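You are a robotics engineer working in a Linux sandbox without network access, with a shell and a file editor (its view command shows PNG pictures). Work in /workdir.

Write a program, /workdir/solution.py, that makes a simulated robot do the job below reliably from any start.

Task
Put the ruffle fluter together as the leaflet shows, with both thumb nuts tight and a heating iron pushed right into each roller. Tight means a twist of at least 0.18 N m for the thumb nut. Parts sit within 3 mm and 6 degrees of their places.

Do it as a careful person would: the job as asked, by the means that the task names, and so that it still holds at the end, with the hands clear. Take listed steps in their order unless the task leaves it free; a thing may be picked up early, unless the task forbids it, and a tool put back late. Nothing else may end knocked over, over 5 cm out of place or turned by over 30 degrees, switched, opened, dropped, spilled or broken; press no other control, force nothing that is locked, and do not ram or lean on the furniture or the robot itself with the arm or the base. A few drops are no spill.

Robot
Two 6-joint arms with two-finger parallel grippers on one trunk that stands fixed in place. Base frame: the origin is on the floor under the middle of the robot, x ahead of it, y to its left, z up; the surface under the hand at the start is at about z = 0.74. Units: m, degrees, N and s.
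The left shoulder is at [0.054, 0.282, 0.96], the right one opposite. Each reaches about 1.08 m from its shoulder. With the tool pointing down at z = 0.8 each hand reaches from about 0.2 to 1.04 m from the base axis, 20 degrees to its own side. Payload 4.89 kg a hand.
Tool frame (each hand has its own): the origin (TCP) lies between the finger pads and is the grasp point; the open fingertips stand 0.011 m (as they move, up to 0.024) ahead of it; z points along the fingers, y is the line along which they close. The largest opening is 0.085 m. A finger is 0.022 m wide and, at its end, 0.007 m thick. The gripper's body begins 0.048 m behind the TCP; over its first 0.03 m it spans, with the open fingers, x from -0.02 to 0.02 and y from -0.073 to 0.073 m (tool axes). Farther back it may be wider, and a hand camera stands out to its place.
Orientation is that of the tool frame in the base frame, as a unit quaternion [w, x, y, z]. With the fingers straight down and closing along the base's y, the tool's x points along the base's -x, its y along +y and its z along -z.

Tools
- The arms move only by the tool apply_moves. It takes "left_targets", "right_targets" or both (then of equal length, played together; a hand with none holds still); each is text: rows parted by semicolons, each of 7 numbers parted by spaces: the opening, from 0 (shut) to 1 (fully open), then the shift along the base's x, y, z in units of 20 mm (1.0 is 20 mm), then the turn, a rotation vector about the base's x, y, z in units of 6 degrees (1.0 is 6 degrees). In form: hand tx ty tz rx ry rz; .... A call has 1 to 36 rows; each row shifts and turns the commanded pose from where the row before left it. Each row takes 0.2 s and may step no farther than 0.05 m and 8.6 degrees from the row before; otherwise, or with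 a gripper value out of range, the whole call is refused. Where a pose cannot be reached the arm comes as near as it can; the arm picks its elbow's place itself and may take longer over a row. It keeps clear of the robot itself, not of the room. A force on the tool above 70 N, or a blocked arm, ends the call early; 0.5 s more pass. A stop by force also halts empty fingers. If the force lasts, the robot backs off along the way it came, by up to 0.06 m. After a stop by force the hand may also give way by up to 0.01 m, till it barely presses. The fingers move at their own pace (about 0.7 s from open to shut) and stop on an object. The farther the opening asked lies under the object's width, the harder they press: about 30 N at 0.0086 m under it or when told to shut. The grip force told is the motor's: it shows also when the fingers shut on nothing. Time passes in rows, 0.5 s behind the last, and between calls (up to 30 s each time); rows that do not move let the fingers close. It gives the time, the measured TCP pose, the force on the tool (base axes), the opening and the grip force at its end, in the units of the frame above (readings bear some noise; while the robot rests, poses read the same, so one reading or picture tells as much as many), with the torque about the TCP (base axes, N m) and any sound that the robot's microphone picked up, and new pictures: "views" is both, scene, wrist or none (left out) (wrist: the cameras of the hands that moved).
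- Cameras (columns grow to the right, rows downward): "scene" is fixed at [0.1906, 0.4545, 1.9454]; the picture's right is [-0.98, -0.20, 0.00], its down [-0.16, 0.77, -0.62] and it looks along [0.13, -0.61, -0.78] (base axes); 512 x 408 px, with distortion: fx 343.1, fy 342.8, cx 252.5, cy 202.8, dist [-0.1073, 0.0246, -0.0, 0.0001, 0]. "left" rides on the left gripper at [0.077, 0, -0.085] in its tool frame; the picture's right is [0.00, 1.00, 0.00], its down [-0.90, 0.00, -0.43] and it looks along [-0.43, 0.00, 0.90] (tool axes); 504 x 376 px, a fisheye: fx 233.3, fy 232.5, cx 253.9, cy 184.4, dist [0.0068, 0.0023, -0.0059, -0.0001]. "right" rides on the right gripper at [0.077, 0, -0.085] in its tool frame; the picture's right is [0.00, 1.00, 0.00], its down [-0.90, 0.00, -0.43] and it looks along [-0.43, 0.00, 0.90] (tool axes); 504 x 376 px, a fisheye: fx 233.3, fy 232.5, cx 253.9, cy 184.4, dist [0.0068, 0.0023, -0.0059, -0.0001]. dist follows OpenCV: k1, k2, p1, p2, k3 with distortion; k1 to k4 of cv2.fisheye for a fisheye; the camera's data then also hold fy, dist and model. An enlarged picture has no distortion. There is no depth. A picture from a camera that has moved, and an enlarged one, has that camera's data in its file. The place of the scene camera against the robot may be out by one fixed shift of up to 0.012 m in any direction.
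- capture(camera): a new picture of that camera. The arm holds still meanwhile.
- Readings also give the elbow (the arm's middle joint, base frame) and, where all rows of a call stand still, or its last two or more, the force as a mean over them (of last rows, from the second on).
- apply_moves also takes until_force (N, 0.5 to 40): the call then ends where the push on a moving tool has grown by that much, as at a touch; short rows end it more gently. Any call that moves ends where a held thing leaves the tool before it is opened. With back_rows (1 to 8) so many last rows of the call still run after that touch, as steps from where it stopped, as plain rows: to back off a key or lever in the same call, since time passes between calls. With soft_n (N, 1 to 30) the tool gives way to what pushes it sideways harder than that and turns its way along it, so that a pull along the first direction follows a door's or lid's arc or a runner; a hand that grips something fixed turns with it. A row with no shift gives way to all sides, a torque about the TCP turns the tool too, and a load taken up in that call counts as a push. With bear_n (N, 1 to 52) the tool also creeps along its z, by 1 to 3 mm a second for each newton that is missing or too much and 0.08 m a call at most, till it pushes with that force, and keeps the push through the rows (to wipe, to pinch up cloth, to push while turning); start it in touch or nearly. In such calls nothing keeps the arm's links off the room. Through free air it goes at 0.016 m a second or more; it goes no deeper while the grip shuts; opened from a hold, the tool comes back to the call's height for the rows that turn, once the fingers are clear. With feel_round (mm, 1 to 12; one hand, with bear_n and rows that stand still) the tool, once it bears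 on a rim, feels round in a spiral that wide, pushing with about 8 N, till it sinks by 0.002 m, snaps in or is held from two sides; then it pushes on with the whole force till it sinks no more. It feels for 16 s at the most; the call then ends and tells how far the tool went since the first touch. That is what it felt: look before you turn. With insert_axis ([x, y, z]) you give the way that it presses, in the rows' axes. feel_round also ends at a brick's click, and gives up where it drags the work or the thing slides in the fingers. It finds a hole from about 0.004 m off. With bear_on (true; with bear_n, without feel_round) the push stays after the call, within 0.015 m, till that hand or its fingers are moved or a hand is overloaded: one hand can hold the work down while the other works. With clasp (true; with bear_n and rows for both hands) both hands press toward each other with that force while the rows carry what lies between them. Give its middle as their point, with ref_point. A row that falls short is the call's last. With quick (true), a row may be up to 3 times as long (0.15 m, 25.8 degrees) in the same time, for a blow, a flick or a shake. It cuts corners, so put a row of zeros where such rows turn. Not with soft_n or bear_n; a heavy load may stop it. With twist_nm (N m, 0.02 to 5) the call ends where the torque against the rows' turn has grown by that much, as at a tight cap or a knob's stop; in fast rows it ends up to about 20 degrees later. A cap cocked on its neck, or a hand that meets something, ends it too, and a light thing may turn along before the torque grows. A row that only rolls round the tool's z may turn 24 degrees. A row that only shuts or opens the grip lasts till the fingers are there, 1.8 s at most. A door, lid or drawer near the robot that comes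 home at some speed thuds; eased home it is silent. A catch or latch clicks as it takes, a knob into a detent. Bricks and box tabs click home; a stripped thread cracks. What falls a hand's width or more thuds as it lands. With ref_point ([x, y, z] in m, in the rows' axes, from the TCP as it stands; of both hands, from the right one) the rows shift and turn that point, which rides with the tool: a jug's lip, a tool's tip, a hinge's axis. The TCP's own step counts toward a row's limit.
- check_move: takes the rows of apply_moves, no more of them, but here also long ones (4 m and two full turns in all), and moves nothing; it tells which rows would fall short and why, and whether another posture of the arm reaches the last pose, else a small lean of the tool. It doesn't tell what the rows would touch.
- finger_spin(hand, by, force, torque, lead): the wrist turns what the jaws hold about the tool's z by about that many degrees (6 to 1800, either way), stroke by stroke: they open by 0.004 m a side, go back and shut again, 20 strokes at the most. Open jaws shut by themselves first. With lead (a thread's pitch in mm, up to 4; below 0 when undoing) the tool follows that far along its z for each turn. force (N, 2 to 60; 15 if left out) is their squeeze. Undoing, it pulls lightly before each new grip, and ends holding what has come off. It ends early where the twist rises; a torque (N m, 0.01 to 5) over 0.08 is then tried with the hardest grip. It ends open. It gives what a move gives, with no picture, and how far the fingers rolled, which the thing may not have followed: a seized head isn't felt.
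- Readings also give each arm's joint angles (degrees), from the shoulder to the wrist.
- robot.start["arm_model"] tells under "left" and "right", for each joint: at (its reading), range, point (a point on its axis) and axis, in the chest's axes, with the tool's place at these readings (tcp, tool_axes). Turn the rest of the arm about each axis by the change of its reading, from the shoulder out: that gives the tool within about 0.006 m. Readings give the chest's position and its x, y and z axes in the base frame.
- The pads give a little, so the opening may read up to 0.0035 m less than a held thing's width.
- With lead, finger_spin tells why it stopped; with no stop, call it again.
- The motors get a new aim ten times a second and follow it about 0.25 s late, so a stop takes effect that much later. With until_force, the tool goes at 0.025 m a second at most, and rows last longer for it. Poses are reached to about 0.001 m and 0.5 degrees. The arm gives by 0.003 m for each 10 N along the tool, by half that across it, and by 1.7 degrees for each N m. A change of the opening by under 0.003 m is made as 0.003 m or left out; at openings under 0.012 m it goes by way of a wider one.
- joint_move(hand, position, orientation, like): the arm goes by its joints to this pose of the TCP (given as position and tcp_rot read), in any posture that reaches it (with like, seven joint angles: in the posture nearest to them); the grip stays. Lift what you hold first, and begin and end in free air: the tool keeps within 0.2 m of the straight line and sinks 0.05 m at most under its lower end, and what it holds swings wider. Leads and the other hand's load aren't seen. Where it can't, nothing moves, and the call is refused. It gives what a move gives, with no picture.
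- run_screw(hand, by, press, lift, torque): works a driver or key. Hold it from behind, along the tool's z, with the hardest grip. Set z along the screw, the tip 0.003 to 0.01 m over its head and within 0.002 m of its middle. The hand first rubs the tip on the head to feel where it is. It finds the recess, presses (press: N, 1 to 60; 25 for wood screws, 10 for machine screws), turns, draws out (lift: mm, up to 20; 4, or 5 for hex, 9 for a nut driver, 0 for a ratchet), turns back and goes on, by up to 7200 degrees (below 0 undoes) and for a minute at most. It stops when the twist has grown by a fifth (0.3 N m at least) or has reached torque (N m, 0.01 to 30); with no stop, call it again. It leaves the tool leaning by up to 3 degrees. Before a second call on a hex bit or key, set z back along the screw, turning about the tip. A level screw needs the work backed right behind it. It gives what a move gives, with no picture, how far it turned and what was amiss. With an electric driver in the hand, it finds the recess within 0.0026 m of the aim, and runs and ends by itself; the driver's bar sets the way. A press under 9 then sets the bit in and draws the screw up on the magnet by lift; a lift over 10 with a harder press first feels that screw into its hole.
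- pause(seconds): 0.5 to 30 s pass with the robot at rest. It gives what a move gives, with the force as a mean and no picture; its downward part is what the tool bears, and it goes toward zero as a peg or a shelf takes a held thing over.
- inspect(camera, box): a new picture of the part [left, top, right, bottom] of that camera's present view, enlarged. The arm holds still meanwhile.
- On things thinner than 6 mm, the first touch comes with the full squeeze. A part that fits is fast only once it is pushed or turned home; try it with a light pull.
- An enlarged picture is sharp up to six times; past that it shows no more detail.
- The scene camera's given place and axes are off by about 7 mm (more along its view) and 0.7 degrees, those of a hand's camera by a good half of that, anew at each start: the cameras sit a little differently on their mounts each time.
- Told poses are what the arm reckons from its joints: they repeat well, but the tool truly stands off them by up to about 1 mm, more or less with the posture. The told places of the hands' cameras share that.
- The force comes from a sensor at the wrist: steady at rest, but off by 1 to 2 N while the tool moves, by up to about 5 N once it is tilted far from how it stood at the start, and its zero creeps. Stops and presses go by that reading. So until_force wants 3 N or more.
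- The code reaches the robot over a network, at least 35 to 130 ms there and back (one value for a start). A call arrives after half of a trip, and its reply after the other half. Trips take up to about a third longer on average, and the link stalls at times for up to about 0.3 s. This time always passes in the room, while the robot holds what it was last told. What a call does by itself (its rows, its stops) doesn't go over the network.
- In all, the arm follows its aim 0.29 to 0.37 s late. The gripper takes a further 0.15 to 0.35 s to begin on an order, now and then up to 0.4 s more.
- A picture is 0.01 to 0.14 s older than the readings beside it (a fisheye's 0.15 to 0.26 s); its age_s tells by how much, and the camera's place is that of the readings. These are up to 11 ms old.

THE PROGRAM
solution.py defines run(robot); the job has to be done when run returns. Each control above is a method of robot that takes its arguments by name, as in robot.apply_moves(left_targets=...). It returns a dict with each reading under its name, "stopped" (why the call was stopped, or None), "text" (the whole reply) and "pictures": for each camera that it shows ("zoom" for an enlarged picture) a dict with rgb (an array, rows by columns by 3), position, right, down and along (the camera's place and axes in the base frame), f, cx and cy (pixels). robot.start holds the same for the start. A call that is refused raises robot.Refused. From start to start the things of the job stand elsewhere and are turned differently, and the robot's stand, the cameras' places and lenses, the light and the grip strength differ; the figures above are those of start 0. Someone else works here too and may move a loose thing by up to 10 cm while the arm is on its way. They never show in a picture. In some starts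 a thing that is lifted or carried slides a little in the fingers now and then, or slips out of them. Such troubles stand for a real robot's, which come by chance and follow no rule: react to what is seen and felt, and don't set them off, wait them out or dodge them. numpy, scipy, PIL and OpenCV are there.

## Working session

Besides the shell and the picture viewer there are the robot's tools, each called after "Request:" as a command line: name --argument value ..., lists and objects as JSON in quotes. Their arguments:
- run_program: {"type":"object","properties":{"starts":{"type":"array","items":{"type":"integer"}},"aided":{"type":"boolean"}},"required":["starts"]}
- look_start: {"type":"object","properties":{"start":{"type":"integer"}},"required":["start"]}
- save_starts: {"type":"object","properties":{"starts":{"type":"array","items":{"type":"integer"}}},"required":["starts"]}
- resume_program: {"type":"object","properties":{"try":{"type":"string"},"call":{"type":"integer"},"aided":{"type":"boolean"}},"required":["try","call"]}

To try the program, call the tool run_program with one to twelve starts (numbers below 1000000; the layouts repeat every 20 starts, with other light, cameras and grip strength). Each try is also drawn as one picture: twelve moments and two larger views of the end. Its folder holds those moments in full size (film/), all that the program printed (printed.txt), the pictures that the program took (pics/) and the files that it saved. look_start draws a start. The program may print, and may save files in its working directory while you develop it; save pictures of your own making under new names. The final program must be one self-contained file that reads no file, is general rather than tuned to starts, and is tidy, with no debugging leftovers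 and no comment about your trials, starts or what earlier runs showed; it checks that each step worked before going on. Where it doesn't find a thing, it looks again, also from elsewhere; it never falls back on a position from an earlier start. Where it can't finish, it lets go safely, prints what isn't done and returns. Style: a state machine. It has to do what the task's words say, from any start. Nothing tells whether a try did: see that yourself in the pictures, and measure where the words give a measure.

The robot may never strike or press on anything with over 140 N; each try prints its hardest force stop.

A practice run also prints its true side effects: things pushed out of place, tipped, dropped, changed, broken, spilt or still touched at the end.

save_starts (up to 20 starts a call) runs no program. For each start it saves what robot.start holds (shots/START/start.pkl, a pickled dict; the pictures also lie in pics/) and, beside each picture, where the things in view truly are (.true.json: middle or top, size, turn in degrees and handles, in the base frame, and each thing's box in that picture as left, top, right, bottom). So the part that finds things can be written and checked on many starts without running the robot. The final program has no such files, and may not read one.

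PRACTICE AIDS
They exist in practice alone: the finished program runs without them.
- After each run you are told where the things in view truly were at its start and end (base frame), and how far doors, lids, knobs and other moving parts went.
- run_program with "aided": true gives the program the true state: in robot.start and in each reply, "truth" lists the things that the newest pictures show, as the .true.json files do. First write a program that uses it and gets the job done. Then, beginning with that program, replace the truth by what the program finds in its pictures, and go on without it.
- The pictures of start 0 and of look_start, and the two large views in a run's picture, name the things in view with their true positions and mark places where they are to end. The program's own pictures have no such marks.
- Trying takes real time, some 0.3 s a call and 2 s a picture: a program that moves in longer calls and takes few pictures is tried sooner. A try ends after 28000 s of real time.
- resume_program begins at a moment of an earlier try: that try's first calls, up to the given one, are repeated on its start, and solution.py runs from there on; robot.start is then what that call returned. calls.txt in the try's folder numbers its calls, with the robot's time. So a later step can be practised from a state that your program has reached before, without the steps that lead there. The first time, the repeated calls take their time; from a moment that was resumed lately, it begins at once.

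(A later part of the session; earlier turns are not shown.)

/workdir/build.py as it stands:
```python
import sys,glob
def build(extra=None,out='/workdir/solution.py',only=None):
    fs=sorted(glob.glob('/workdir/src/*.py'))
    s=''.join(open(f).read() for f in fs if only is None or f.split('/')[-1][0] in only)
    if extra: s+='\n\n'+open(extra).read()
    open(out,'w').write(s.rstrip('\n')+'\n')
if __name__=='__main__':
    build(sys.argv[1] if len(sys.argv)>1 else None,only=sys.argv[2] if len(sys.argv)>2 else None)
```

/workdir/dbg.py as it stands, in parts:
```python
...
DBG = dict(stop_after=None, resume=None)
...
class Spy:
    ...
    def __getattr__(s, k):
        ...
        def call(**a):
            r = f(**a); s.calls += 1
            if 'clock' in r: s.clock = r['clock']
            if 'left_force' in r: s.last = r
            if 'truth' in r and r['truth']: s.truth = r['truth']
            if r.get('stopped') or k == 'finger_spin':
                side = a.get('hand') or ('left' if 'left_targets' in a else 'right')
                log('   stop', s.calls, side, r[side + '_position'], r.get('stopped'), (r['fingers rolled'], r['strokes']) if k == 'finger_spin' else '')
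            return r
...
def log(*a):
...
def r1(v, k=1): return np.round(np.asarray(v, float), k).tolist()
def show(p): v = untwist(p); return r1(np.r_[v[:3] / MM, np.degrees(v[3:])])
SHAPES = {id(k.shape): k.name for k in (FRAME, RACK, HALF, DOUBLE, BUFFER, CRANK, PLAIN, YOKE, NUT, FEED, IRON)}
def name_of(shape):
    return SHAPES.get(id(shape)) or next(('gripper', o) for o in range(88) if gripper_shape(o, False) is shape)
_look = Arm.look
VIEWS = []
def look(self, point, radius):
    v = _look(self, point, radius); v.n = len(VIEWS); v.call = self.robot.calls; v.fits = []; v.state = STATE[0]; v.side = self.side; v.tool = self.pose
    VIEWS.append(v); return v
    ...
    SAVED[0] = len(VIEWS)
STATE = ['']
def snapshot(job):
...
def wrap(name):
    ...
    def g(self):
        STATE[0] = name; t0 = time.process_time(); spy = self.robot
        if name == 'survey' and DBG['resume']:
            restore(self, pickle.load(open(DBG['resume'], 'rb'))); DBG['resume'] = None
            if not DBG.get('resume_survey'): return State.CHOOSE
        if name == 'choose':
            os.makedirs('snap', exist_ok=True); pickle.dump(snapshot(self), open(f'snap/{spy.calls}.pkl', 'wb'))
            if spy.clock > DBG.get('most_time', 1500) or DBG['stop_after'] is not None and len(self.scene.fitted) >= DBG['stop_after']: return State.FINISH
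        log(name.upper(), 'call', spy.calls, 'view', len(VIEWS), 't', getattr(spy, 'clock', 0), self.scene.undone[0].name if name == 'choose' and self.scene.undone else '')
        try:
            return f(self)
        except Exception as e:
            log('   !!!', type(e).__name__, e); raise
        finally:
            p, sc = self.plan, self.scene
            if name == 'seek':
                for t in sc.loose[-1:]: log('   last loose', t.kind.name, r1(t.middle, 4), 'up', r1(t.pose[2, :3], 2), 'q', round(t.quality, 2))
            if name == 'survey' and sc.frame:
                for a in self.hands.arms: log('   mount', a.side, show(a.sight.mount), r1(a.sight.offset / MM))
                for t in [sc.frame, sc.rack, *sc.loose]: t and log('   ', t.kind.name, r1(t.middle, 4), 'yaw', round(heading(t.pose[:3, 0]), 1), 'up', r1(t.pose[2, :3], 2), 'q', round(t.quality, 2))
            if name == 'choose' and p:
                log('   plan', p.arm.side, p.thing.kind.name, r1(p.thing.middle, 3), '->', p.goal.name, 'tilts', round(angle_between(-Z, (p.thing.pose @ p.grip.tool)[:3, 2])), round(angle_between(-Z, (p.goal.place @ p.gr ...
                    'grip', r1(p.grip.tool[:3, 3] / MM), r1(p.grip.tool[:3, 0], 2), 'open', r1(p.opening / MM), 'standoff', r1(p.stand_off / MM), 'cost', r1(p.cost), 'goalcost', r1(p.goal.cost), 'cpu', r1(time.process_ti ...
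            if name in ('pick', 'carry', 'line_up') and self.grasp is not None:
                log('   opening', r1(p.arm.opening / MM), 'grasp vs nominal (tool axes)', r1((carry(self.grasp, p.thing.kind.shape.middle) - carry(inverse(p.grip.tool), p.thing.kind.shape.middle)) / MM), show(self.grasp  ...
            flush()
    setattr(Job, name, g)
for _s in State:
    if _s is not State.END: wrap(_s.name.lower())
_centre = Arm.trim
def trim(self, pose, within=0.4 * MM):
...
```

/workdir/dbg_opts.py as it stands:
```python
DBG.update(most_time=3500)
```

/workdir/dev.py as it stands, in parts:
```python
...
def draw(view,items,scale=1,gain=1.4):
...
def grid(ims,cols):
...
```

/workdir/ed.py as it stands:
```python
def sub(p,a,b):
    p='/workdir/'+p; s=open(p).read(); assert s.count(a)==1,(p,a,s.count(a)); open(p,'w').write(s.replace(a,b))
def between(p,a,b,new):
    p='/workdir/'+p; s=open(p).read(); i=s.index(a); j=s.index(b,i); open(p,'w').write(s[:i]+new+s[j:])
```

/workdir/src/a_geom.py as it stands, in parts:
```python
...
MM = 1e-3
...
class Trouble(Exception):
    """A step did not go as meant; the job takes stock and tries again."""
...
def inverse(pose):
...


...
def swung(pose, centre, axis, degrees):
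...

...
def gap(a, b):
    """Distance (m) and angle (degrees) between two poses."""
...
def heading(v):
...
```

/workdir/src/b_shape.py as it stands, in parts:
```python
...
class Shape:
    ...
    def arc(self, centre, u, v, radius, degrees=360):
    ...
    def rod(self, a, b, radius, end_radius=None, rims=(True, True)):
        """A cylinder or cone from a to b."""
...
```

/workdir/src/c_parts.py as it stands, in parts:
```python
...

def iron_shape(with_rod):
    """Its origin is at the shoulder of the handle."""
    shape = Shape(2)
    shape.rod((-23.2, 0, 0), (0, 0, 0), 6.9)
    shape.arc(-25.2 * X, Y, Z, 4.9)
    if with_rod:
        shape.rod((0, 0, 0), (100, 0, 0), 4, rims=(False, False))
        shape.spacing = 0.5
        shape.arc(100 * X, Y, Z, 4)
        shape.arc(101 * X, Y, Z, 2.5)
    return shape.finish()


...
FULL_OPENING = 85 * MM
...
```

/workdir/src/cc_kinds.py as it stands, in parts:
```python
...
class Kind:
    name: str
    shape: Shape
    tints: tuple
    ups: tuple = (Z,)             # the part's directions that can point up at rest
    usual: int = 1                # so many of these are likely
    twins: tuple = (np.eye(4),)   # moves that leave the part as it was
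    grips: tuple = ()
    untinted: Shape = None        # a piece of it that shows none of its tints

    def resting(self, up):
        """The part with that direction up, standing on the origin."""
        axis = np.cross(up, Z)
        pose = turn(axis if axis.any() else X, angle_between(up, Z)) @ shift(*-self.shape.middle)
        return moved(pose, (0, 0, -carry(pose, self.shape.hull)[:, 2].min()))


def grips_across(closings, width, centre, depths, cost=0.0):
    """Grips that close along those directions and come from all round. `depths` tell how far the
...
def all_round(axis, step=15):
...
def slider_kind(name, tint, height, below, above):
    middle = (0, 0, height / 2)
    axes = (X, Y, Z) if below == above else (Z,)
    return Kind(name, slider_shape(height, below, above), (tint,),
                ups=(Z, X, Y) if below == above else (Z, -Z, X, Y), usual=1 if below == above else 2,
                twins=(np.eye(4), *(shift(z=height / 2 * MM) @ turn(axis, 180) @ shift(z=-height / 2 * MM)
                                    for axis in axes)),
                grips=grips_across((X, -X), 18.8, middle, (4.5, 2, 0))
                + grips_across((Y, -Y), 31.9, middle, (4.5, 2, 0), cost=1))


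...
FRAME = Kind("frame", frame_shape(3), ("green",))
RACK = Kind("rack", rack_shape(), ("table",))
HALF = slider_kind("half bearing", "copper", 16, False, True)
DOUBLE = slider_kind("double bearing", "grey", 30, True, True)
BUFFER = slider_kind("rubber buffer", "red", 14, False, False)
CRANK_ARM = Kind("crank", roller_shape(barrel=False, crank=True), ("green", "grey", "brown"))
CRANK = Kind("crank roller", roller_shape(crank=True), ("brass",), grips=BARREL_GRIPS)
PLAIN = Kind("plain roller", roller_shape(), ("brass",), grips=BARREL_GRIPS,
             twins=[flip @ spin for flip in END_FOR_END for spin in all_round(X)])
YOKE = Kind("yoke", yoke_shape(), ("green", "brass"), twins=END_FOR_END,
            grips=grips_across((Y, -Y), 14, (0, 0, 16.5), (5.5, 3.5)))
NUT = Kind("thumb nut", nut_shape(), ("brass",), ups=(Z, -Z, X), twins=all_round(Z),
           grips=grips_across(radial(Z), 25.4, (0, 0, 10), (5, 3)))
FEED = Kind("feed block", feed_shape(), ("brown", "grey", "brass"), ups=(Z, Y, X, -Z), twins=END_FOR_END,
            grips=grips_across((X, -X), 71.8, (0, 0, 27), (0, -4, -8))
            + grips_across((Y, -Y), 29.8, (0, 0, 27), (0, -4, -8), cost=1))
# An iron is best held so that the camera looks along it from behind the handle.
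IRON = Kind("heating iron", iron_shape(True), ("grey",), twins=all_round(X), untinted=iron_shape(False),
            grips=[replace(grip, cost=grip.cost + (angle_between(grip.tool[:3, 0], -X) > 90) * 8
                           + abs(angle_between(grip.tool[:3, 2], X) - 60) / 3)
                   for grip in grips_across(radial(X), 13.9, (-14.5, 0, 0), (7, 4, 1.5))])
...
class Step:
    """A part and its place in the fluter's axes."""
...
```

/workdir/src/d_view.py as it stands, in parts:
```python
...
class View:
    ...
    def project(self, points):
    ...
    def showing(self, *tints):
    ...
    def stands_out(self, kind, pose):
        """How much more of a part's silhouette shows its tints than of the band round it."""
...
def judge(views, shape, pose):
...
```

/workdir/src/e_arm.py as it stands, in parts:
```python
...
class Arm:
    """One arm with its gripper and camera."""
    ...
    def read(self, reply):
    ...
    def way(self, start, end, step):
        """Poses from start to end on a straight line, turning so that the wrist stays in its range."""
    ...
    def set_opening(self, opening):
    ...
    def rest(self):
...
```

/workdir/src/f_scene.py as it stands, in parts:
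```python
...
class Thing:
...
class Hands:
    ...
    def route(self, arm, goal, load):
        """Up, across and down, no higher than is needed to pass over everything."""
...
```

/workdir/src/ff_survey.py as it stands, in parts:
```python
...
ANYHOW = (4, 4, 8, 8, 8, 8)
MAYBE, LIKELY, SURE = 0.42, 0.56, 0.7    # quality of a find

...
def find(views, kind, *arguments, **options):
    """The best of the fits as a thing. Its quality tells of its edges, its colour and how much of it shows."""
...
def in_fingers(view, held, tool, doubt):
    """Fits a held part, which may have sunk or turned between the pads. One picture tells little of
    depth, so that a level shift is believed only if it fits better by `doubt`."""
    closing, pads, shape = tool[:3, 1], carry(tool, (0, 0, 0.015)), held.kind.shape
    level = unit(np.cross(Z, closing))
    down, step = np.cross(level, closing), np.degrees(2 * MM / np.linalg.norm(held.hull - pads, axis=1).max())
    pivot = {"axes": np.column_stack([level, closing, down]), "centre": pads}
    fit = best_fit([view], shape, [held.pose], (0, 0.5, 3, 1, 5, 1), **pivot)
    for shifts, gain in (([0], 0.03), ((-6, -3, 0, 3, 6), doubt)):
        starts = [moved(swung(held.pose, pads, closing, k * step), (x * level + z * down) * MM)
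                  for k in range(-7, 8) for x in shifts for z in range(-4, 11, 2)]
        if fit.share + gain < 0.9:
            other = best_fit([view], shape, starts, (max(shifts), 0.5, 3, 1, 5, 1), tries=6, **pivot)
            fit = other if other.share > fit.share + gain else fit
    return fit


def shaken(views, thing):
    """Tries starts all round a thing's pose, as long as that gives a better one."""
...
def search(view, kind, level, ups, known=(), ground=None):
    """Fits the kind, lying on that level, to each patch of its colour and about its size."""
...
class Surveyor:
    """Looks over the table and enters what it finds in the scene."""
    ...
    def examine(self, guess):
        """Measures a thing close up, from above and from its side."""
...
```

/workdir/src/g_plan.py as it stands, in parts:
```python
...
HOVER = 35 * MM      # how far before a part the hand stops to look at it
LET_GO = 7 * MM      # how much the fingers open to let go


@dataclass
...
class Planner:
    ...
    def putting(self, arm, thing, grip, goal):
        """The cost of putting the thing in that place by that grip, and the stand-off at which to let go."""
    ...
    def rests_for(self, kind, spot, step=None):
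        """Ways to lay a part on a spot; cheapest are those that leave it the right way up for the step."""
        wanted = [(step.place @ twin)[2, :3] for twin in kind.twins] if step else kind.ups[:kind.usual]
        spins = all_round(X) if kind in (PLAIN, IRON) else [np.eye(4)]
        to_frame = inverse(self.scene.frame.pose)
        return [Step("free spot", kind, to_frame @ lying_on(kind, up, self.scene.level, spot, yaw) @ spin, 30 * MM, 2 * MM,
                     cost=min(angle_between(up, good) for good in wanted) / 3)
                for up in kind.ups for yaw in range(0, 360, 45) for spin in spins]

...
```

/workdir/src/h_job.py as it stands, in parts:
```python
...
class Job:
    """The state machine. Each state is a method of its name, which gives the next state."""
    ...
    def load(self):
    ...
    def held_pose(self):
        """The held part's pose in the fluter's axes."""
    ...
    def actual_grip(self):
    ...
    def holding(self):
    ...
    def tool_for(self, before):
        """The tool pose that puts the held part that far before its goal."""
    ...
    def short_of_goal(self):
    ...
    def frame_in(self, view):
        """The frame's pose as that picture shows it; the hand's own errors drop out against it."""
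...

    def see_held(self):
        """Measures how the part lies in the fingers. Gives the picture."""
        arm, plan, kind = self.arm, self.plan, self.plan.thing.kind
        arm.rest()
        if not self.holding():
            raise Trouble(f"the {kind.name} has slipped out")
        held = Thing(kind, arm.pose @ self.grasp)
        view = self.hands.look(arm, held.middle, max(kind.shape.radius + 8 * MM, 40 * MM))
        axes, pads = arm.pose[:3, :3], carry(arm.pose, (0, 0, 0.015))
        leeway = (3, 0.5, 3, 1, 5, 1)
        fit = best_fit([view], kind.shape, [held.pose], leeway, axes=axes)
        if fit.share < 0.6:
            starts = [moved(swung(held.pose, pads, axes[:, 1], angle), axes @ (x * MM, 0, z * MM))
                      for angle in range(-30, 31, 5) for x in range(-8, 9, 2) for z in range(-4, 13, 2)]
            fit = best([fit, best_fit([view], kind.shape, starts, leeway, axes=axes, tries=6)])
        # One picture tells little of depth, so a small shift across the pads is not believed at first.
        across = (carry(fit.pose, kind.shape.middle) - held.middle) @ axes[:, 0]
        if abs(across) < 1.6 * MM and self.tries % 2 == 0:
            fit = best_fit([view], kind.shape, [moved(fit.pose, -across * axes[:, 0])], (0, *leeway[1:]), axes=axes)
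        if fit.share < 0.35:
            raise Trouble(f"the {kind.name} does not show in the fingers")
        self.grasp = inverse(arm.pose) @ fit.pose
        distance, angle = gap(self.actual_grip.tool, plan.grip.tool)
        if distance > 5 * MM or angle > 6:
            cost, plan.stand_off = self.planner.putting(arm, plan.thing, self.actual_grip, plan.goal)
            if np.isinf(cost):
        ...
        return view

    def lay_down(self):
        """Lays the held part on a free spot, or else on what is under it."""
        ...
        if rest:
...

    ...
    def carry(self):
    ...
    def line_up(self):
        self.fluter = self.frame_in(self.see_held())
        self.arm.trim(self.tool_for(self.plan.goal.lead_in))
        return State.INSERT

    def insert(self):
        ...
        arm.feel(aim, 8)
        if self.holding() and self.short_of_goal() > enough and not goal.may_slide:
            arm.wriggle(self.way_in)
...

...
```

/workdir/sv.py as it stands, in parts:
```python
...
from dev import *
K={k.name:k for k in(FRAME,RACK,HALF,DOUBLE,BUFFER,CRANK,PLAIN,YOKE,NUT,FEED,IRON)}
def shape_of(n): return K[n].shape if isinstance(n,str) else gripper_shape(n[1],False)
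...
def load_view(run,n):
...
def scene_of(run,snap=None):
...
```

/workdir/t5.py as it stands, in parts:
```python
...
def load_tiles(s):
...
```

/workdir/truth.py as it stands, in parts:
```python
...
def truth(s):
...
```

View /workdir/v/a.png

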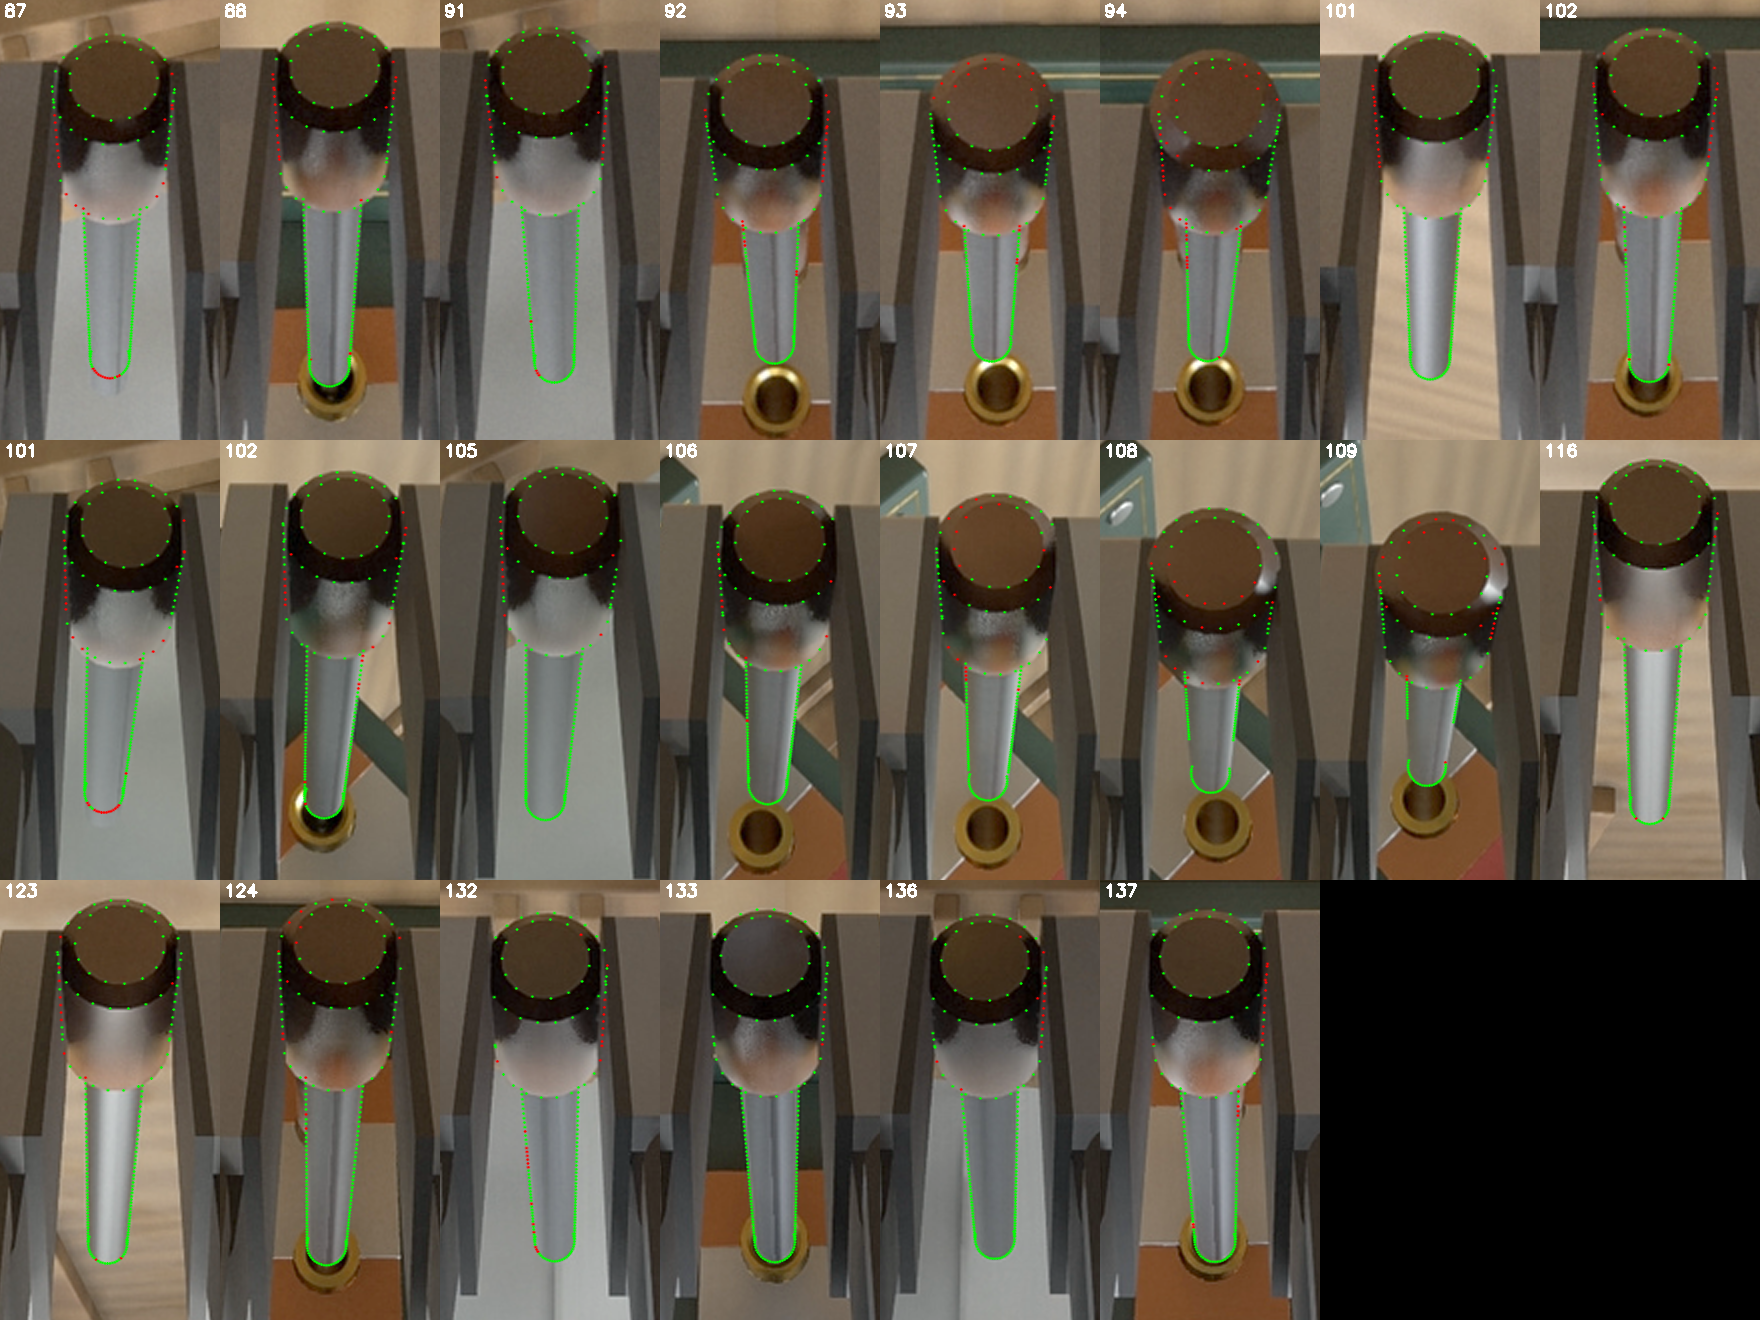

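```bash
cd /workdir && python3 - <<'E'
from ed import *
between('src/h_job.py','''    def see_held(self):''','''    def lay_down''','''    def see_held(self):
        """Measures how the part lies in the fingers."""
        arm, plan, kind = self.arm, self.plan, self.plan.thing.kind
        arm.rest()
        if not self.holding():
            raise Trouble(f"the {kind.name} has slipped out")
        held = Thing(kind, arm.pose @ self.grasp)
        view = self.hands.look(arm, held.hull, 15 * MM)
        fit = in_fingers(view, held, arm.pose, 0.02 if self.tries % 2 else 0.2)
        if fit.share < 0.35:
            raise Trouble(f"the {kind.name} does not show in the fingers")
        self.grasp = inverse(arm.pose) @ fit.pose
        distance, angle = gap(self.actual_grip.tool, plan.grip.tool)
        if distance > 5 * MM or angle > 6:
            cost, plan.stand_off = self.planner.putting(arm, plan.thing, self.actual_grip, plan.goal)
            if np.isinf(cost):
                raise Trouble(f"the {kind.name} has slid too far in the fingers")

''')
sub('src/h_job.py','''        self.fluter = self.frame_in(self.see_held())
        self.arm.trim(self.tool_for(self.plan.goal.lead_in))
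''','''        arm, goal = self.arm, self.plan.goal
        self.see_held()
        if goal.name != FREE_SPOT:
            held = Thing(goal.kind, arm.pose @ self.grasp)
            view = self.hands.look(arm, held.middle, max(goal.kind.shape.radius + 8 * MM, 40 * MM))
            view.hiders.append(held.body)
            self.fluter = self.frame_in(view)
        arm.trim(self.tool_for(goal.lead_in))
''')
sub('src/g_plan.py','''LET_GO = 7 * MM      # how much the fingers open to let go
''','''LET_GO = 7 * MM      # how much the fingers open to let go
FREE_SPOT = "free spot"
''')
sub('src/g_plan.py','Step("free spot"','Step(FREE_SPOT')
sub('src/h_job.py','''self.short_of_goal() > enough and not goal.may_slide:''','''self.short_of_goal() > enough and not goal.may_slide and goal.kind is not IRON:''')
sub('src/cc_kinds.py','''                + grips_across((Y, -Y), 31.9, middle, (4.5, 2, 0), cost=1))''','''                + grips_across((Y, -Y), 31.9, middle, (4.5, 2, 0), cost=1)
                + grips_across((Z, -Z), height, middle, (4.5, 2, 0), cost=2))''')
sub('src/cc_kinds.py','''(0, 0, 10), (5, 3)))''','''(0, 0, 10), (5, 3)) + grips_across((Z, -Z), 16, (0, 0, 8), (5, 2), cost=2))''')
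sub('dbg.py','''def look(self, point, radius):
    v = _look(self, point, radius);''','''def look(self, point, radius):
    v = _look(self, point, radius);''')
sub('dbg.py',"(FRAME, RACK, HALF, DOUBLE, BUFFER, CRANK, PLAIN, YOKE, NUT, FEED, IRON)}\ndef name_of","(FRAME, RACK, HALF, DOUBLE, BUFFER, CRANK, PLAIN, YOKE, NUT, FEED, IRON, CRANK_ARM)}\ndef name_of")
sub('sv.py',"NUT,FEED,IRON)}","NUT,FEED,IRON,CRANK_ARM)}")
sub('dbg.py','''for _s in State:''','''_carry = Job.carry
RNG = [None]
def carry_or_drop(self):
    RNG[0] = RNG[0] or np.random.default_rng(int(abs(self.robot.start['left_position'][0]) * 1e5 + abs(self.robot.start['right_position'][1]) * 1e7) + DBG.get('seed', 0))
    rng, arm, kind = RNG[0], self.arm, self.plan.thing.kind
    p = DBG.get('drop', 0); p = p.get(kind.name, p.get('', 0)) if isinstance(p, dict) else p
    if rng.random() > p or self.moves > DBG.get('drop_moves', 1): return _carry(self)
    poses, last = [], arm.pose
    for w in self.hands.route(arm, self.tool_for(self.plan.goal.lead_in + 4 * MM), self.load):
        poses += arm.way(last, w, 0.04); last = w
    k = int(rng.integers(0, len(poses))); rows, last = [], arm.pose
    poses = (poses + [poses[-1]] * 3)[:k + 3][-36:] if k + 3 <= 36 else poses[:36]
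    for i, pose in enumerate(poses):
        spin = Rotation.from_matrix(pose[:3, :3] @ last[:3, :3].T).as_rotvec(degrees=True)
        o = arm.asked if i < len(poses) - 3 else min(FULL_OPENING, self.plan.grip.width + 8 * MM)
        rows.append(' '.join(f'{v:.5f}' for v in (o / FULL_OPENING, *(pose[:3, 3] - last[:3, 3]) / 0.02, *spin / 6))); last = pose
    arm.read(self.robot.apply_moves(**{arm.side + '_targets': ';'.join(rows)})); arm.still = False; arm.rest()
    log('   DROP', kind.name, 'at', r1(self.held_pose[:3, 3] / MM, 0)); arm.set_opening(arm.asked)
    raise Trouble('dropped on purpose')
Job.carry = carry_or_drop
for _s in State:''')
sub('dbg.py','''            if name == 'seek':
''','''            if name == 'seek':
                for t in getattr(spy, 'truths', {}).values():
                    if LOST[0].split()[0] in t['name']: log('   true', {k: (r1(v, 3) if k in ('middle', 'top') else v) for k, v in t.items() if k in ('name', 'middle', 'top', 'turn')})
''')
sub('dbg.py','''        if name == 'choose':
            os''','''        if name == 'seek': LOST[0] = self.lost.kind.name; spy.truths = {}
        if name == 'choose':
            os''')
sub('dbg.py',"STATE = ['']","STATE = ['']; LOST = ['']")
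sub('dbg.py',"if 'truth' in r and r['truth']: s.truth = r['truth']","if 'truth' in r and r['truth'] and 'truths' in s.__dict__: s.truths.update({t['name']: t for t in r['truth']})")
E
cat truth.py | head -20; python3 -c "
import json,glob
d=json.load(open(sorted(glob.glob('shots/0/pics/*scene*.true.json'))[0])); print(type(d)); print(json.dumps(d)[:900])"
```

```text
import json,glob
def truth(s):
    out={}
    for c in ['scene','right','left']:
        for t in json.load(open(f'shots/{s}/pics/000_{c}.true.json'))['things']:
            out[(t['name'],tuple(t['centre']))]=t
    return sorted(out.values(),key=lambda t:t['name'])
if __name__=='__main__':
    import collections
    by=collections.defaultdict(list)
    for s in range(20):
        T=truth(s)
        print(s,len(T))
        for t in T: by[t['name']].append((s,t))
    for n,l in by.items():
        import numpy as np
        C=np.array([t['centre'] for s,t in l])
        print(n,len(l),C.min(0),C.max(0),set(tuple(t['size']) for s,t in l),collections.Counter(t['tilt'] for s,t in l), set(k for s,t in l for k in t))
    for n in ['crank roller','plain roller','heating iron','feed block','fluter yoke']:
        for s,t in by[n]: print(n,s,t['centre'],t['yaw'],t['tilt'])
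<class 'dict'>
{"time_s": 0.0, "things": [{"name": "half bearing", "centre": [0.43, 0.173, 0.748], "size": [0.019, 0.032, 0.016], "yaw": 23.0, "tilt": 0, "foot_top_z": [0.74, 0.756], "box": [199, 342, 206, 353]}, {"name": "half bearing", "centre": [0.412, 0.109, 0.748], "size": [0.019, 0.032, 0.016], "yaw": -59.0, "tilt": 180, "foot_top_z": [0.74, 0.756], "box": [207, 326, 217, 335]}, {"name": "double bearing", "centre": [0.665, 0.275, 0.755], "size": [0.019, 0.032, 0.03], "yaw": -117.0, "tilt": 0, "foot_top_z": [0.74, 0.77]}, {"name": "rubber buffer", "centre": [0.517, -0.163, 0.747], "size": [0.019, 0.032, 0.014], "yaw": -135.0, "tilt": 0, "foot_top_z": [0.74, 0.754], "box": [201, 253, 209, 262]}, {"name": "half bearing", "centre": [0.796, 0.023, 0.748], "size": [0.019, 0.032, 0.016], "yaw": 28.0, "tilt": 0, "foot_top_z": [0.74, 0.756], "box": [118, 281, 125, 289]}, {"name": "half bearing", "centre":
```

```bash
cd /workdir && cat t6.py | head -50; ls t*.py
```

```text
from t5 import *
NAMES={'half bearing':HALF,'double bearing':DOUBLE,'rubber buffer':BUFFER,'plain roller':PLAIN,'crank roller':PLAIN,'heating iron':IRON,'fluter yoke':YOKE,'feed block':FEED,'thumb nut':NUT}
import collections
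good=collections.defaultdict(list); bad=collections.defaultdict(list); tm=collections.Counter(); FRS={}
for s in map(int,sys.argv[1:]):
    V=load_tiles(s); T=truth(s); t0=time.time()
    fr=max((t for v in V for t in search(v,FRAME,.74,[Z])),key=lambda t:t.merit); tm['frame']+=time.time()-t0
    if fr.share<.6: print(s,'frame',np.round(fr.pose[:2,3],3),round(heading(fr.pose[:3,0]),1),round(fr.share,2))
    for v in V: v.hiders=[fr.body]
    for kind,level in((PLAIN,.76),(YOKE,.74),(FEED,.74),(IRON,.767),(NUT,.74),(HALF,.74),(DOUBLE,.74),(BUFFER,.74)):
        t0=time.time(); C=[t for v in V for t in search(v,kind,level,kind.ups[:kind.usual])]; tm[kind.name]+=time.time()-t0
        used=set()
        for t in T:
            if NAMES[t['name']] is kind:
                near=[c for c in C if np.linalg.norm((c.middle-t['centre'])[:2])<(0.035 if t['name']=='crank roller' else .013)]; used|=set(map(id,near))
                if not near: print('  MISS',s,t['name'],t['centre']); continue
                c=max(near,key=lambda c:c.merit); good[kind.name].append((c.share,c.out,s))
                dy=(heading(c.pose[:3,0])-t['yaw']+90)%180-90
                if kind is not NUT and (abs(dy)>3 or (kind is HALF and (c.pose[2,2]<0)!=(t['tilt']>90))): print('  ODD',s,t['name'],t['centre'],round(dy,1),round(c.pose[2,2],1),t['tilt'],round(c.share,2))
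        bad[kind.name]+=[(c.share,c.out,s,*c.middle[:2]) for c in C if id(c) not in used]
pickle.dump((dict(good),dict(bad)),open(f'/tmp/gb{sys.argv[1]}.pkl','wb'))
print({k:round(v,1) for k,v in tm.items()})
t1.py
t10.py
t11.py
t12.py
t13.py
t14.py
t15.py
t2.py
t3.py
t4.py
t5.py
t6.py
t7.py
t8.py
t9.py
t_survey.py
tile.py
tl.py
tri.py
truth.py
```

```bash
cd /workdir && python3 - <<'E'
from ed import *
sub('dbg.py',"s.truths.update({t['name']: t for t in r['truth']})","s.truths.update({(t['name'], *t['centre']): t for t in r['truth']})")
sub('dbg.py',"{k: (r1(v, 3) if k in ('middle', 'top') else v) for k, v in t.items() if k in ('name', 'middle', 'top', 'turn')})","t['name'], t['centre'], t.get('yaw'), t.get('tilt'))")
E
cat > t16.py <<'E'
from sv import *
from t5 import load_tiles
import types
if sys.argv[1]=='a':
  for s in range(20):
    V=load_tiles(s); T=truth(s)
    C=[t for v in V for t in search(v,IRON,.767,[Z])]; out=[]; used=set()
    for t in T:
        if t['name']=='heating iron':
            near=[c for c in C if np.linalg.norm((c.middle-t['centre'])[:2])<.02]; used|=set(map(id,near)); out.append(round(max([c.quality for c in near],default=0),2))
    print(s,np.array(out),'false',np.round(sorted([c.quality for c in C if id(c) not in used])[-3:],2),flush=True)
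else:
  for r in sorted(glob.glob('runs/019_*'))+sorted(glob.glob('runs/022_*')):
    if not glob.glob(r+'/snap/*'): continue
    sc=scene_of(r)
    for n in range(22,40):
        try: d=pickle.load(open(f'{r}/views/{n:03d}.pkl','rb')); e=pickle.load(open(f'{r}/views/{n-1:03d}.pkl','rb'))
        except: continue
        c=[f for f in d['fits'] if f[0]=='heating iron']; c2=[f for f in e['fits'] if f[0]=='heating iron']
        if d['state']=='survey' and c and c2 and np.allclose(c[-1][1],c2[-1][1]):
            vs=[load_view(r,n-1),load_view(r,n)]
            for v in vs: v.hiders=[(shape_of(a),b) for a,b in [f for f in v.d['fits'] if f[0]=='heating iron'][0][4]]
            it=iter(vs); h=types.SimpleNamespace(scene=sc,looks_at=lambda *a:iter([next(it)]))
            th=Surveyor(h).examine(Thing(IRON,swung(c2[0][3],carry(c2[0][3],IRON.shape.middle),Z,9)))
            print(r,n,round(th.quality,2),np.round(th.middle,4),round(heading(th.pose[:3,0]),1),round(th.pose[2,0]*57,1),flush=True)
E
(python3 t16.py a > v/a.txt 2>&1 &) ; python3 t16.py b; sleep 5; cat v/a.txt
```

```text
runs/019_start1 27 0.67 [ 0.7932 -0.2345  0.7735] -87.5 -0.6
runs/019_start1 29 0.67 [ 0.7483 -0.2364  0.7733] -87.5 -0.4
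runs/019_start2 27 0.61 [ 0.7899 -0.2544  0.7737] -94.9 -0.1
runs/019_start2 29 0.63 [ 0.7447 -0.251   0.7735] -94.8 -0.7
runs/019_start3 27 0.59 [ 0.7674 -0.2803  0.7738] -110.1 -0.2
runs/019_start3 29 0.62 [ 0.8102 -0.2956  0.7734] -110.2 0.1
runs/019_start6 27 0.53 [ 0.8253 -0.306   0.7723] -106.7 -1.9
runs/022_start23 27 0.71 [ 0.8099 -0.2955  0.774 ] -109.8 -0.4
runs/022_start23 29 0.61 [ 0.7677 -0.2798  0.7739] -109.9 -0.0
runs/022_start25 27 0.64 [ 0.6719 -0.3025  0.7737] -89.3 -0.4
runs/022_start25 29 0.52 [ 0.6267 -0.3029  0.7741] -89.3 -0.5
runs/022_start27 27 0.64 [ 0.8323 -0.3382  0.7733] -77.2 2.1
runs/022_start27 29 0.6 [ 0.7881 -0.3479  0.7754] -77.1 0.3
runs/022_start29 27 0.67 [ 0.8478 -0.1553  0.7743] -67.4 -0.6
runs/022_start29 29 0.61 [ 0.806  -0.1725  0.7749] -67.4 -0.1
runs/022_start32 27 0.64 [ 0.8757 -0.1956  0.7736] -96.4 -0.3
runs/022_start32 29 0.56 [ 0.8313 -0.1904  0.7736] -95.5 -1.0
runs/022_start36 27 0.6 [ 0.9338 -0.2811  0.7725] -101.4 -1.4
runs/022_start36 29 0.56 [ 0.8904 -0.2719  0.7731] -100.6 -1.0
0 [0.56 0.67] false [0.34 0.38 0.42]
1 [0.57 0.71] false [0.34 0.35 0.37]
2 [0.59 0.75] false [0.36 0.38 0.45]
3 [0.57 0.7 ] false [0.38 0.47 0.5 ]
4 [0.54 0.71] false [0.31 0.36 0.36]
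5 [0.73 0.77] false [0.34 0.38 0.44]
```

```bash
cd /workdir && pkill -f t16.py; python3 - <<'E'
from ed import *
sub('src/c_parts.py','''        shape.rod((0, 0, 0), (100, 0, 0), 4, rims=(False, False))
        shape.spacing = 0.5
        shape.arc(100 * X, Y, Z, 4)
        shape.arc(101 * X, Y, Z, 2.5)
''','''        shape.rod((0, 0, 0), (100, 0, 0), 4, rims=(False, False))
        shape.spacing = tip_spacing
        shape.arc(100 * X, Y, Z, 4)
        shape.arc(101 * X, Y, Z, 2.5)
''')
sub('src/c_parts.py','def iron_shape(with_rod):','def iron_shape(with_rod=True, tip_spacing=2):')
sub('src/cc_kinds.py','''iron_shape(True), ("grey",), twins=all_round(X), untinted=iron_shape(False),''','''iron_shape(), ("grey",), twins=all_round(X),
            untinted=iron_shape(with_rod=False), end_on=iron_shape(tip_spacing=0.5),''')
sub('src/cc_kinds.py','''none of its tints
''','''none of its tints
    end_on: Shape = None          # the shape with more weight on its tip, for a look along it
''')
sub('src/ff_survey.py','carry(tool, (0, 0, 0.015)), held.kind.shape','carry(tool, (0, 0, 0.015)), held.kind.end_on or held.kind.shape')
sub('dbg.py','def name_of(shape):','SHAPES[id(IRON.end_on)] = IRON.name\ndef name_of(shape):')
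E
(python3 t16.py a > v/a.txt 2>&1 &) ; python3 t16.py b; sleep 200; cat v/a.txt
```

```text
runs/019_start1 27 0.7 [ 0.7932 -0.2347  0.7736] -87.4 -0.6
runs/019_start1 29 0.7 [ 0.7483 -0.2366  0.7736] -87.5 -0.1
runs/019_start2 27 0.63 [ 0.7898 -0.2548  0.7732] -94.8 -1.0
runs/019_start2 29 0.64 [ 0.7447 -0.251   0.7736] -94.8 -0.6
runs/019_start3 27 0.59 [ 0.7673 -0.2803  0.7738] -110.1 -0.2
runs/019_start3 29 0.63 [ 0.8102 -0.2958  0.7728] -110.1 -0.7
runs/019_start6 27 0.58 [ 0.8246 -0.3056  0.7731] -108.0 -0.7
runs/022_start23 27 0.73 [ 0.8099 -0.2956  0.774 ] -109.8 -0.4
runs/022_start23 29 0.63 [ 0.7675 -0.2803  0.774 ] -109.9 -0.0
runs/022_start25 27 0.66 [ 0.6718 -0.3025  0.7737] -89.3 -0.4
runs/022_start25 29 0.53 [ 0.6267 -0.303   0.7743] -89.3 -0.4
runs/022_start27 27 0.65 [ 0.8325 -0.3391  0.7736] -76.9 -1.4
runs/022_start27 29 0.61 [ 0.7883 -0.3487  0.7755] -77.1 0.2
runs/022_start29 27 0.69 [ 0.8478 -0.1554  0.7743] -67.4 -0.7
runs/022_start29 29 0.63 [ 0.8062 -0.1729  0.7746] -67.4 -0.6
runs/022_start32 27 0.65 [ 0.8757 -0.1958  0.7739] -96.4 -0.6
runs/022_start32 29 0.58 [ 0.8312 -0.1906  0.7738] -95.5 -1.1
runs/022_start36 27 0.65 [ 0.9338 -0.2811  0.7736] -101.4 -0.7
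runs/022_start36 29 0.6 [ 0.8903 -0.2722  0.7733] -100.6 -1.1
0 [0.58 0.7 ] false [0.35 0.4  0.5 ]
1 [0.66 0.77] false [0.24 0.3  0.36]
2 [0.59 0.77] false [0.32 0.41 0.44]
3 [0.58 0.7 ] false [0.45 0.48 0.5 ]
4 [0.57 0.74] false [0.29 0.4  0.46]
5 [0.73 0.76] false [0.34 0.34 0.38]
6 [0.48 0.58] false [0.28 0.31 0.34]
7 [0.67 0.69] false [0.36 0.38 0.51]
8 [0.54 0.65] false [0.31 0.32 0.39]
9 [0.73 0.75] false [0.27 0.29 0.41]
10 [0.59 0.65] false [0.3  0.36 0.38]
11 [0.53 0.71] false [0.35 0.38 0.6 ]
12 [0.52 0.71] false [0.3  0.42 0.48]
13 [0.55 0.7 ] false [0.3  0.44 0.54]
14 [0.52 0.73] false [0.37 0.38 0.51]
15 [0.58 0.74] false [0.27 0.28 0.35]
16 [0.53 0.59] false [0.31 0.33 0.35]
17 [0.47 0.72] false [0.22 0.24 0.27]
18 [0.54 0.73] false [0.29 0.35 0.47]
19 [0.59 0.67] false [0.35 0.37 0.4 ]
```

```bash
cd /workdir && cat > t17.py <<'E'
from sv import *
ims=[]
for r,n in (('022_start25',29),('022_start32',29),('019_start3',27),('022_start27',27)):
    vs=[load_view(r,n-1),load_view(r,n)]
    fs=[f for f in vs[1].d['fits'] if f[0]=='heating iron']
    for v in vs: v.hiders=[(shape_of(a),b) for a,b in [f for f in v.d['fits'] if f[0]=='heating iron'][0][4]]
    th=shaken(vs,find(vs,IRON,[fs[-1][1]],ANYHOW))
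    for v in vs:
        print(r,round(judge([v],IRON.shape,th.pose).share,2),round(v.stands_out(IRON,th.pose),2))
        c=(v.project(th.middle)*2).astype(int); im=draw(v,[(IRON.shape,th.pose)],2); m=cv2.resize(v.showing('grey'),None,fx=2,fy=2)
        im2=im.copy(); im2[m>0]=(255,0,255)
        ims+=[x[c[1]-170:c[1]+170,c[0]-240:c[0]+240] for x in(im,im2)]
cv2.imwrite('v/a.png',grid(ims,4))
E
python3 t17.py
```

```text
022_start25 0.53 0.67
022_start25 0.61 0.23
022_start32 0.53 0.64
022_start32 0.69 0.42
019_start3 0.55 0.65
019_start3 0.71 0.39
022_start27 0.75 0.79
022_start27 0.57 0.44
```

View /workdir/v/a.png

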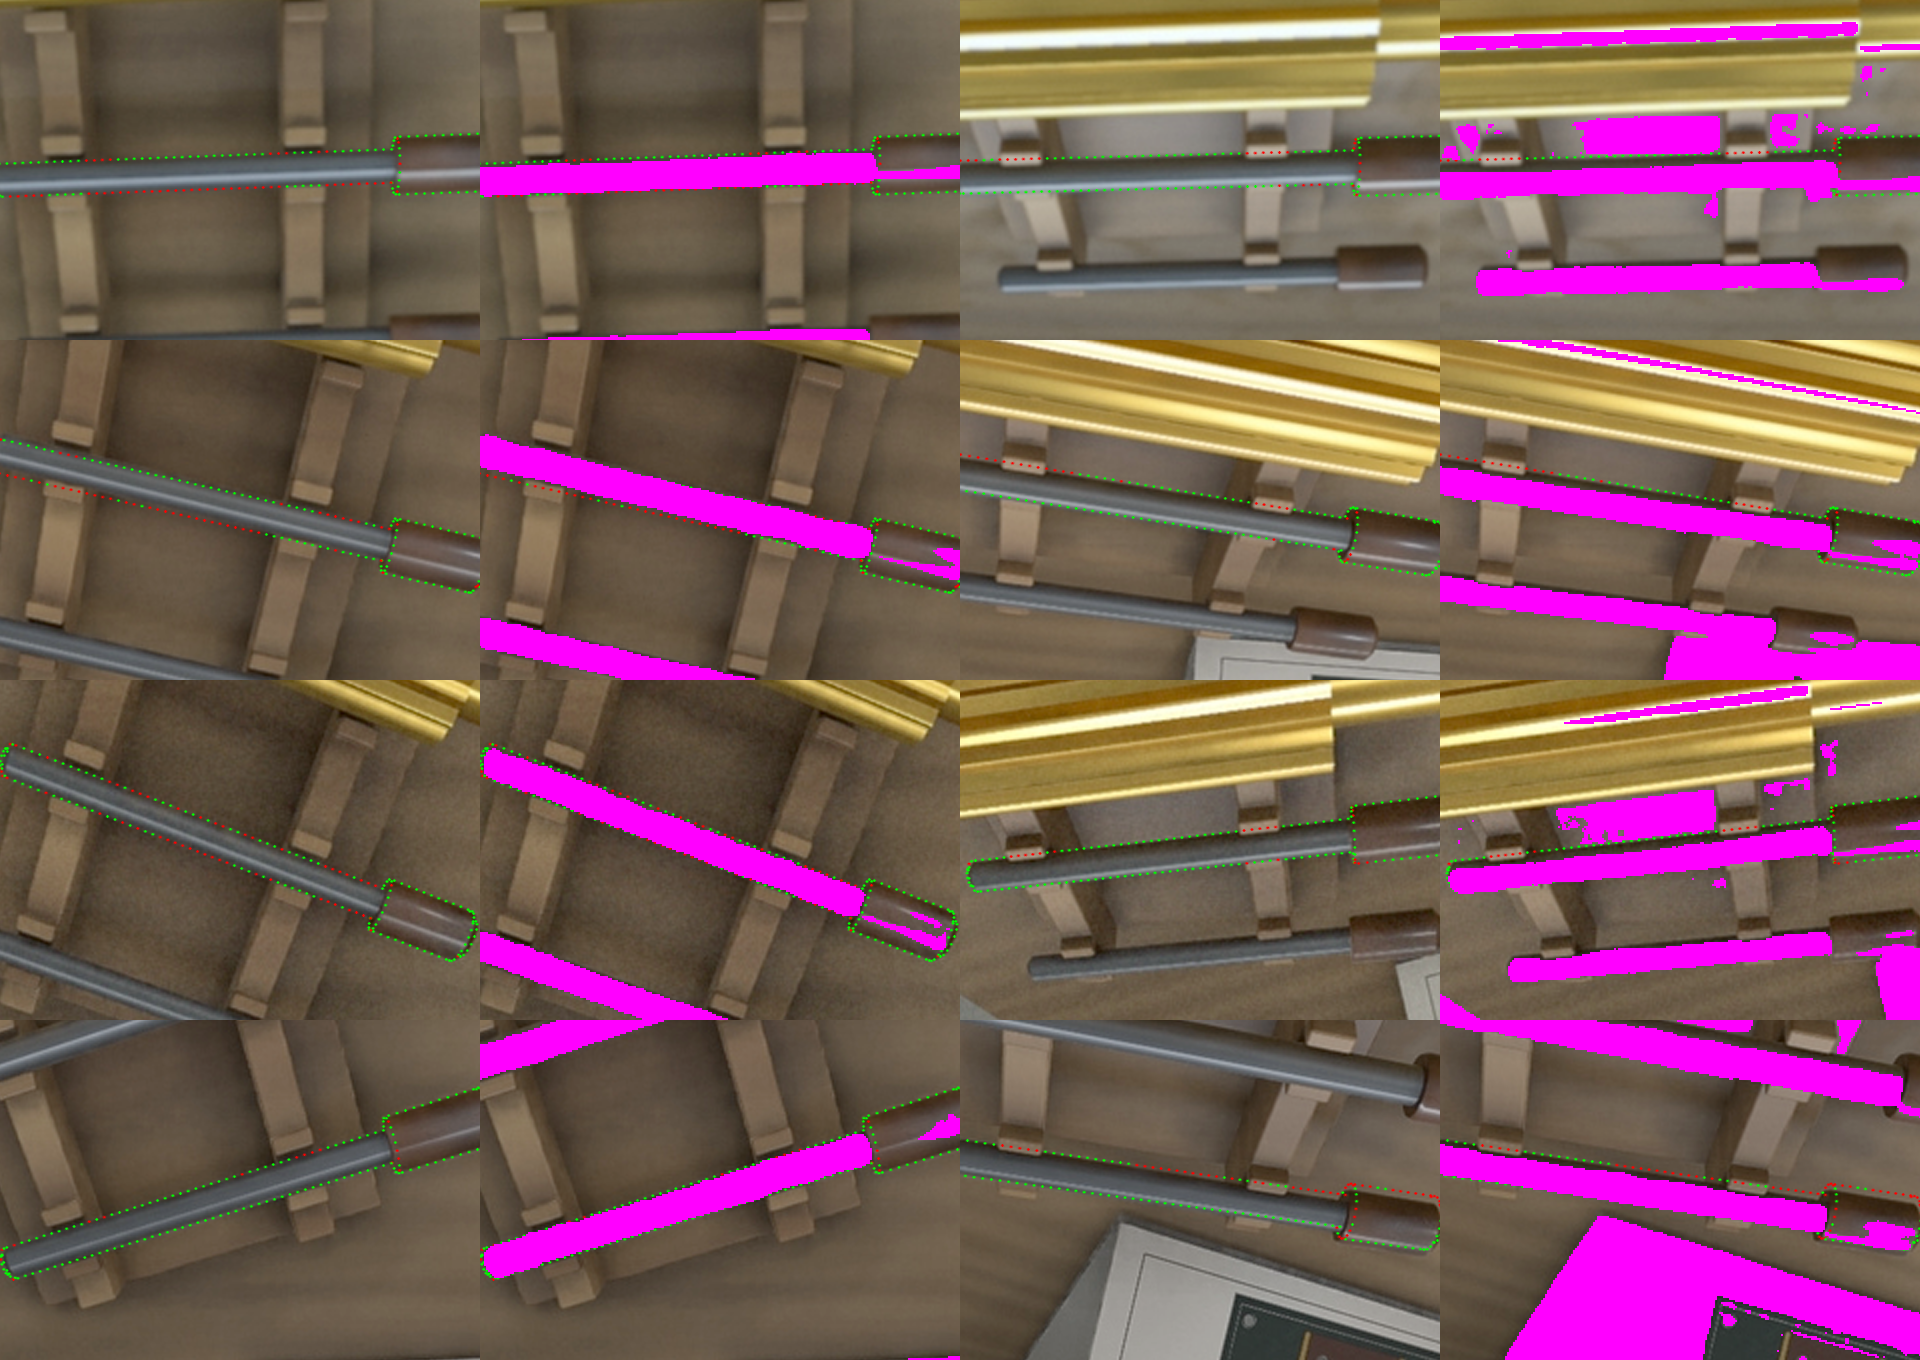

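```bash
cd /workdir && python3 - <<'E'
from ed import *
sub('src/ff_survey.py','0.42, 0.56, 0.7','0.42, 0.5, 0.7')
sub('dbg.py','''_centre = Arm.trim''','''_examine = Surveyor.examine
def examine(self, guess):
    t = _examine(self, guess)
    log('   examine', len(VIEWS), guess.kind.name, r1(guess.middle, 3), round(guess.quality, 2), '->', t.kind.name, r1(t.middle, 3), r1(t.pose[2, :3], 2), round(t.quality, 2)); return t
Surveyor.examine = examine
_centre = Arm.trim''')
E
echo "DBG.update(most_time=5000, drop=0.3)" > dbg_opts.py; python3 build.py dbg.py && python3 -c "import solution"
```

```text
(no output)
```

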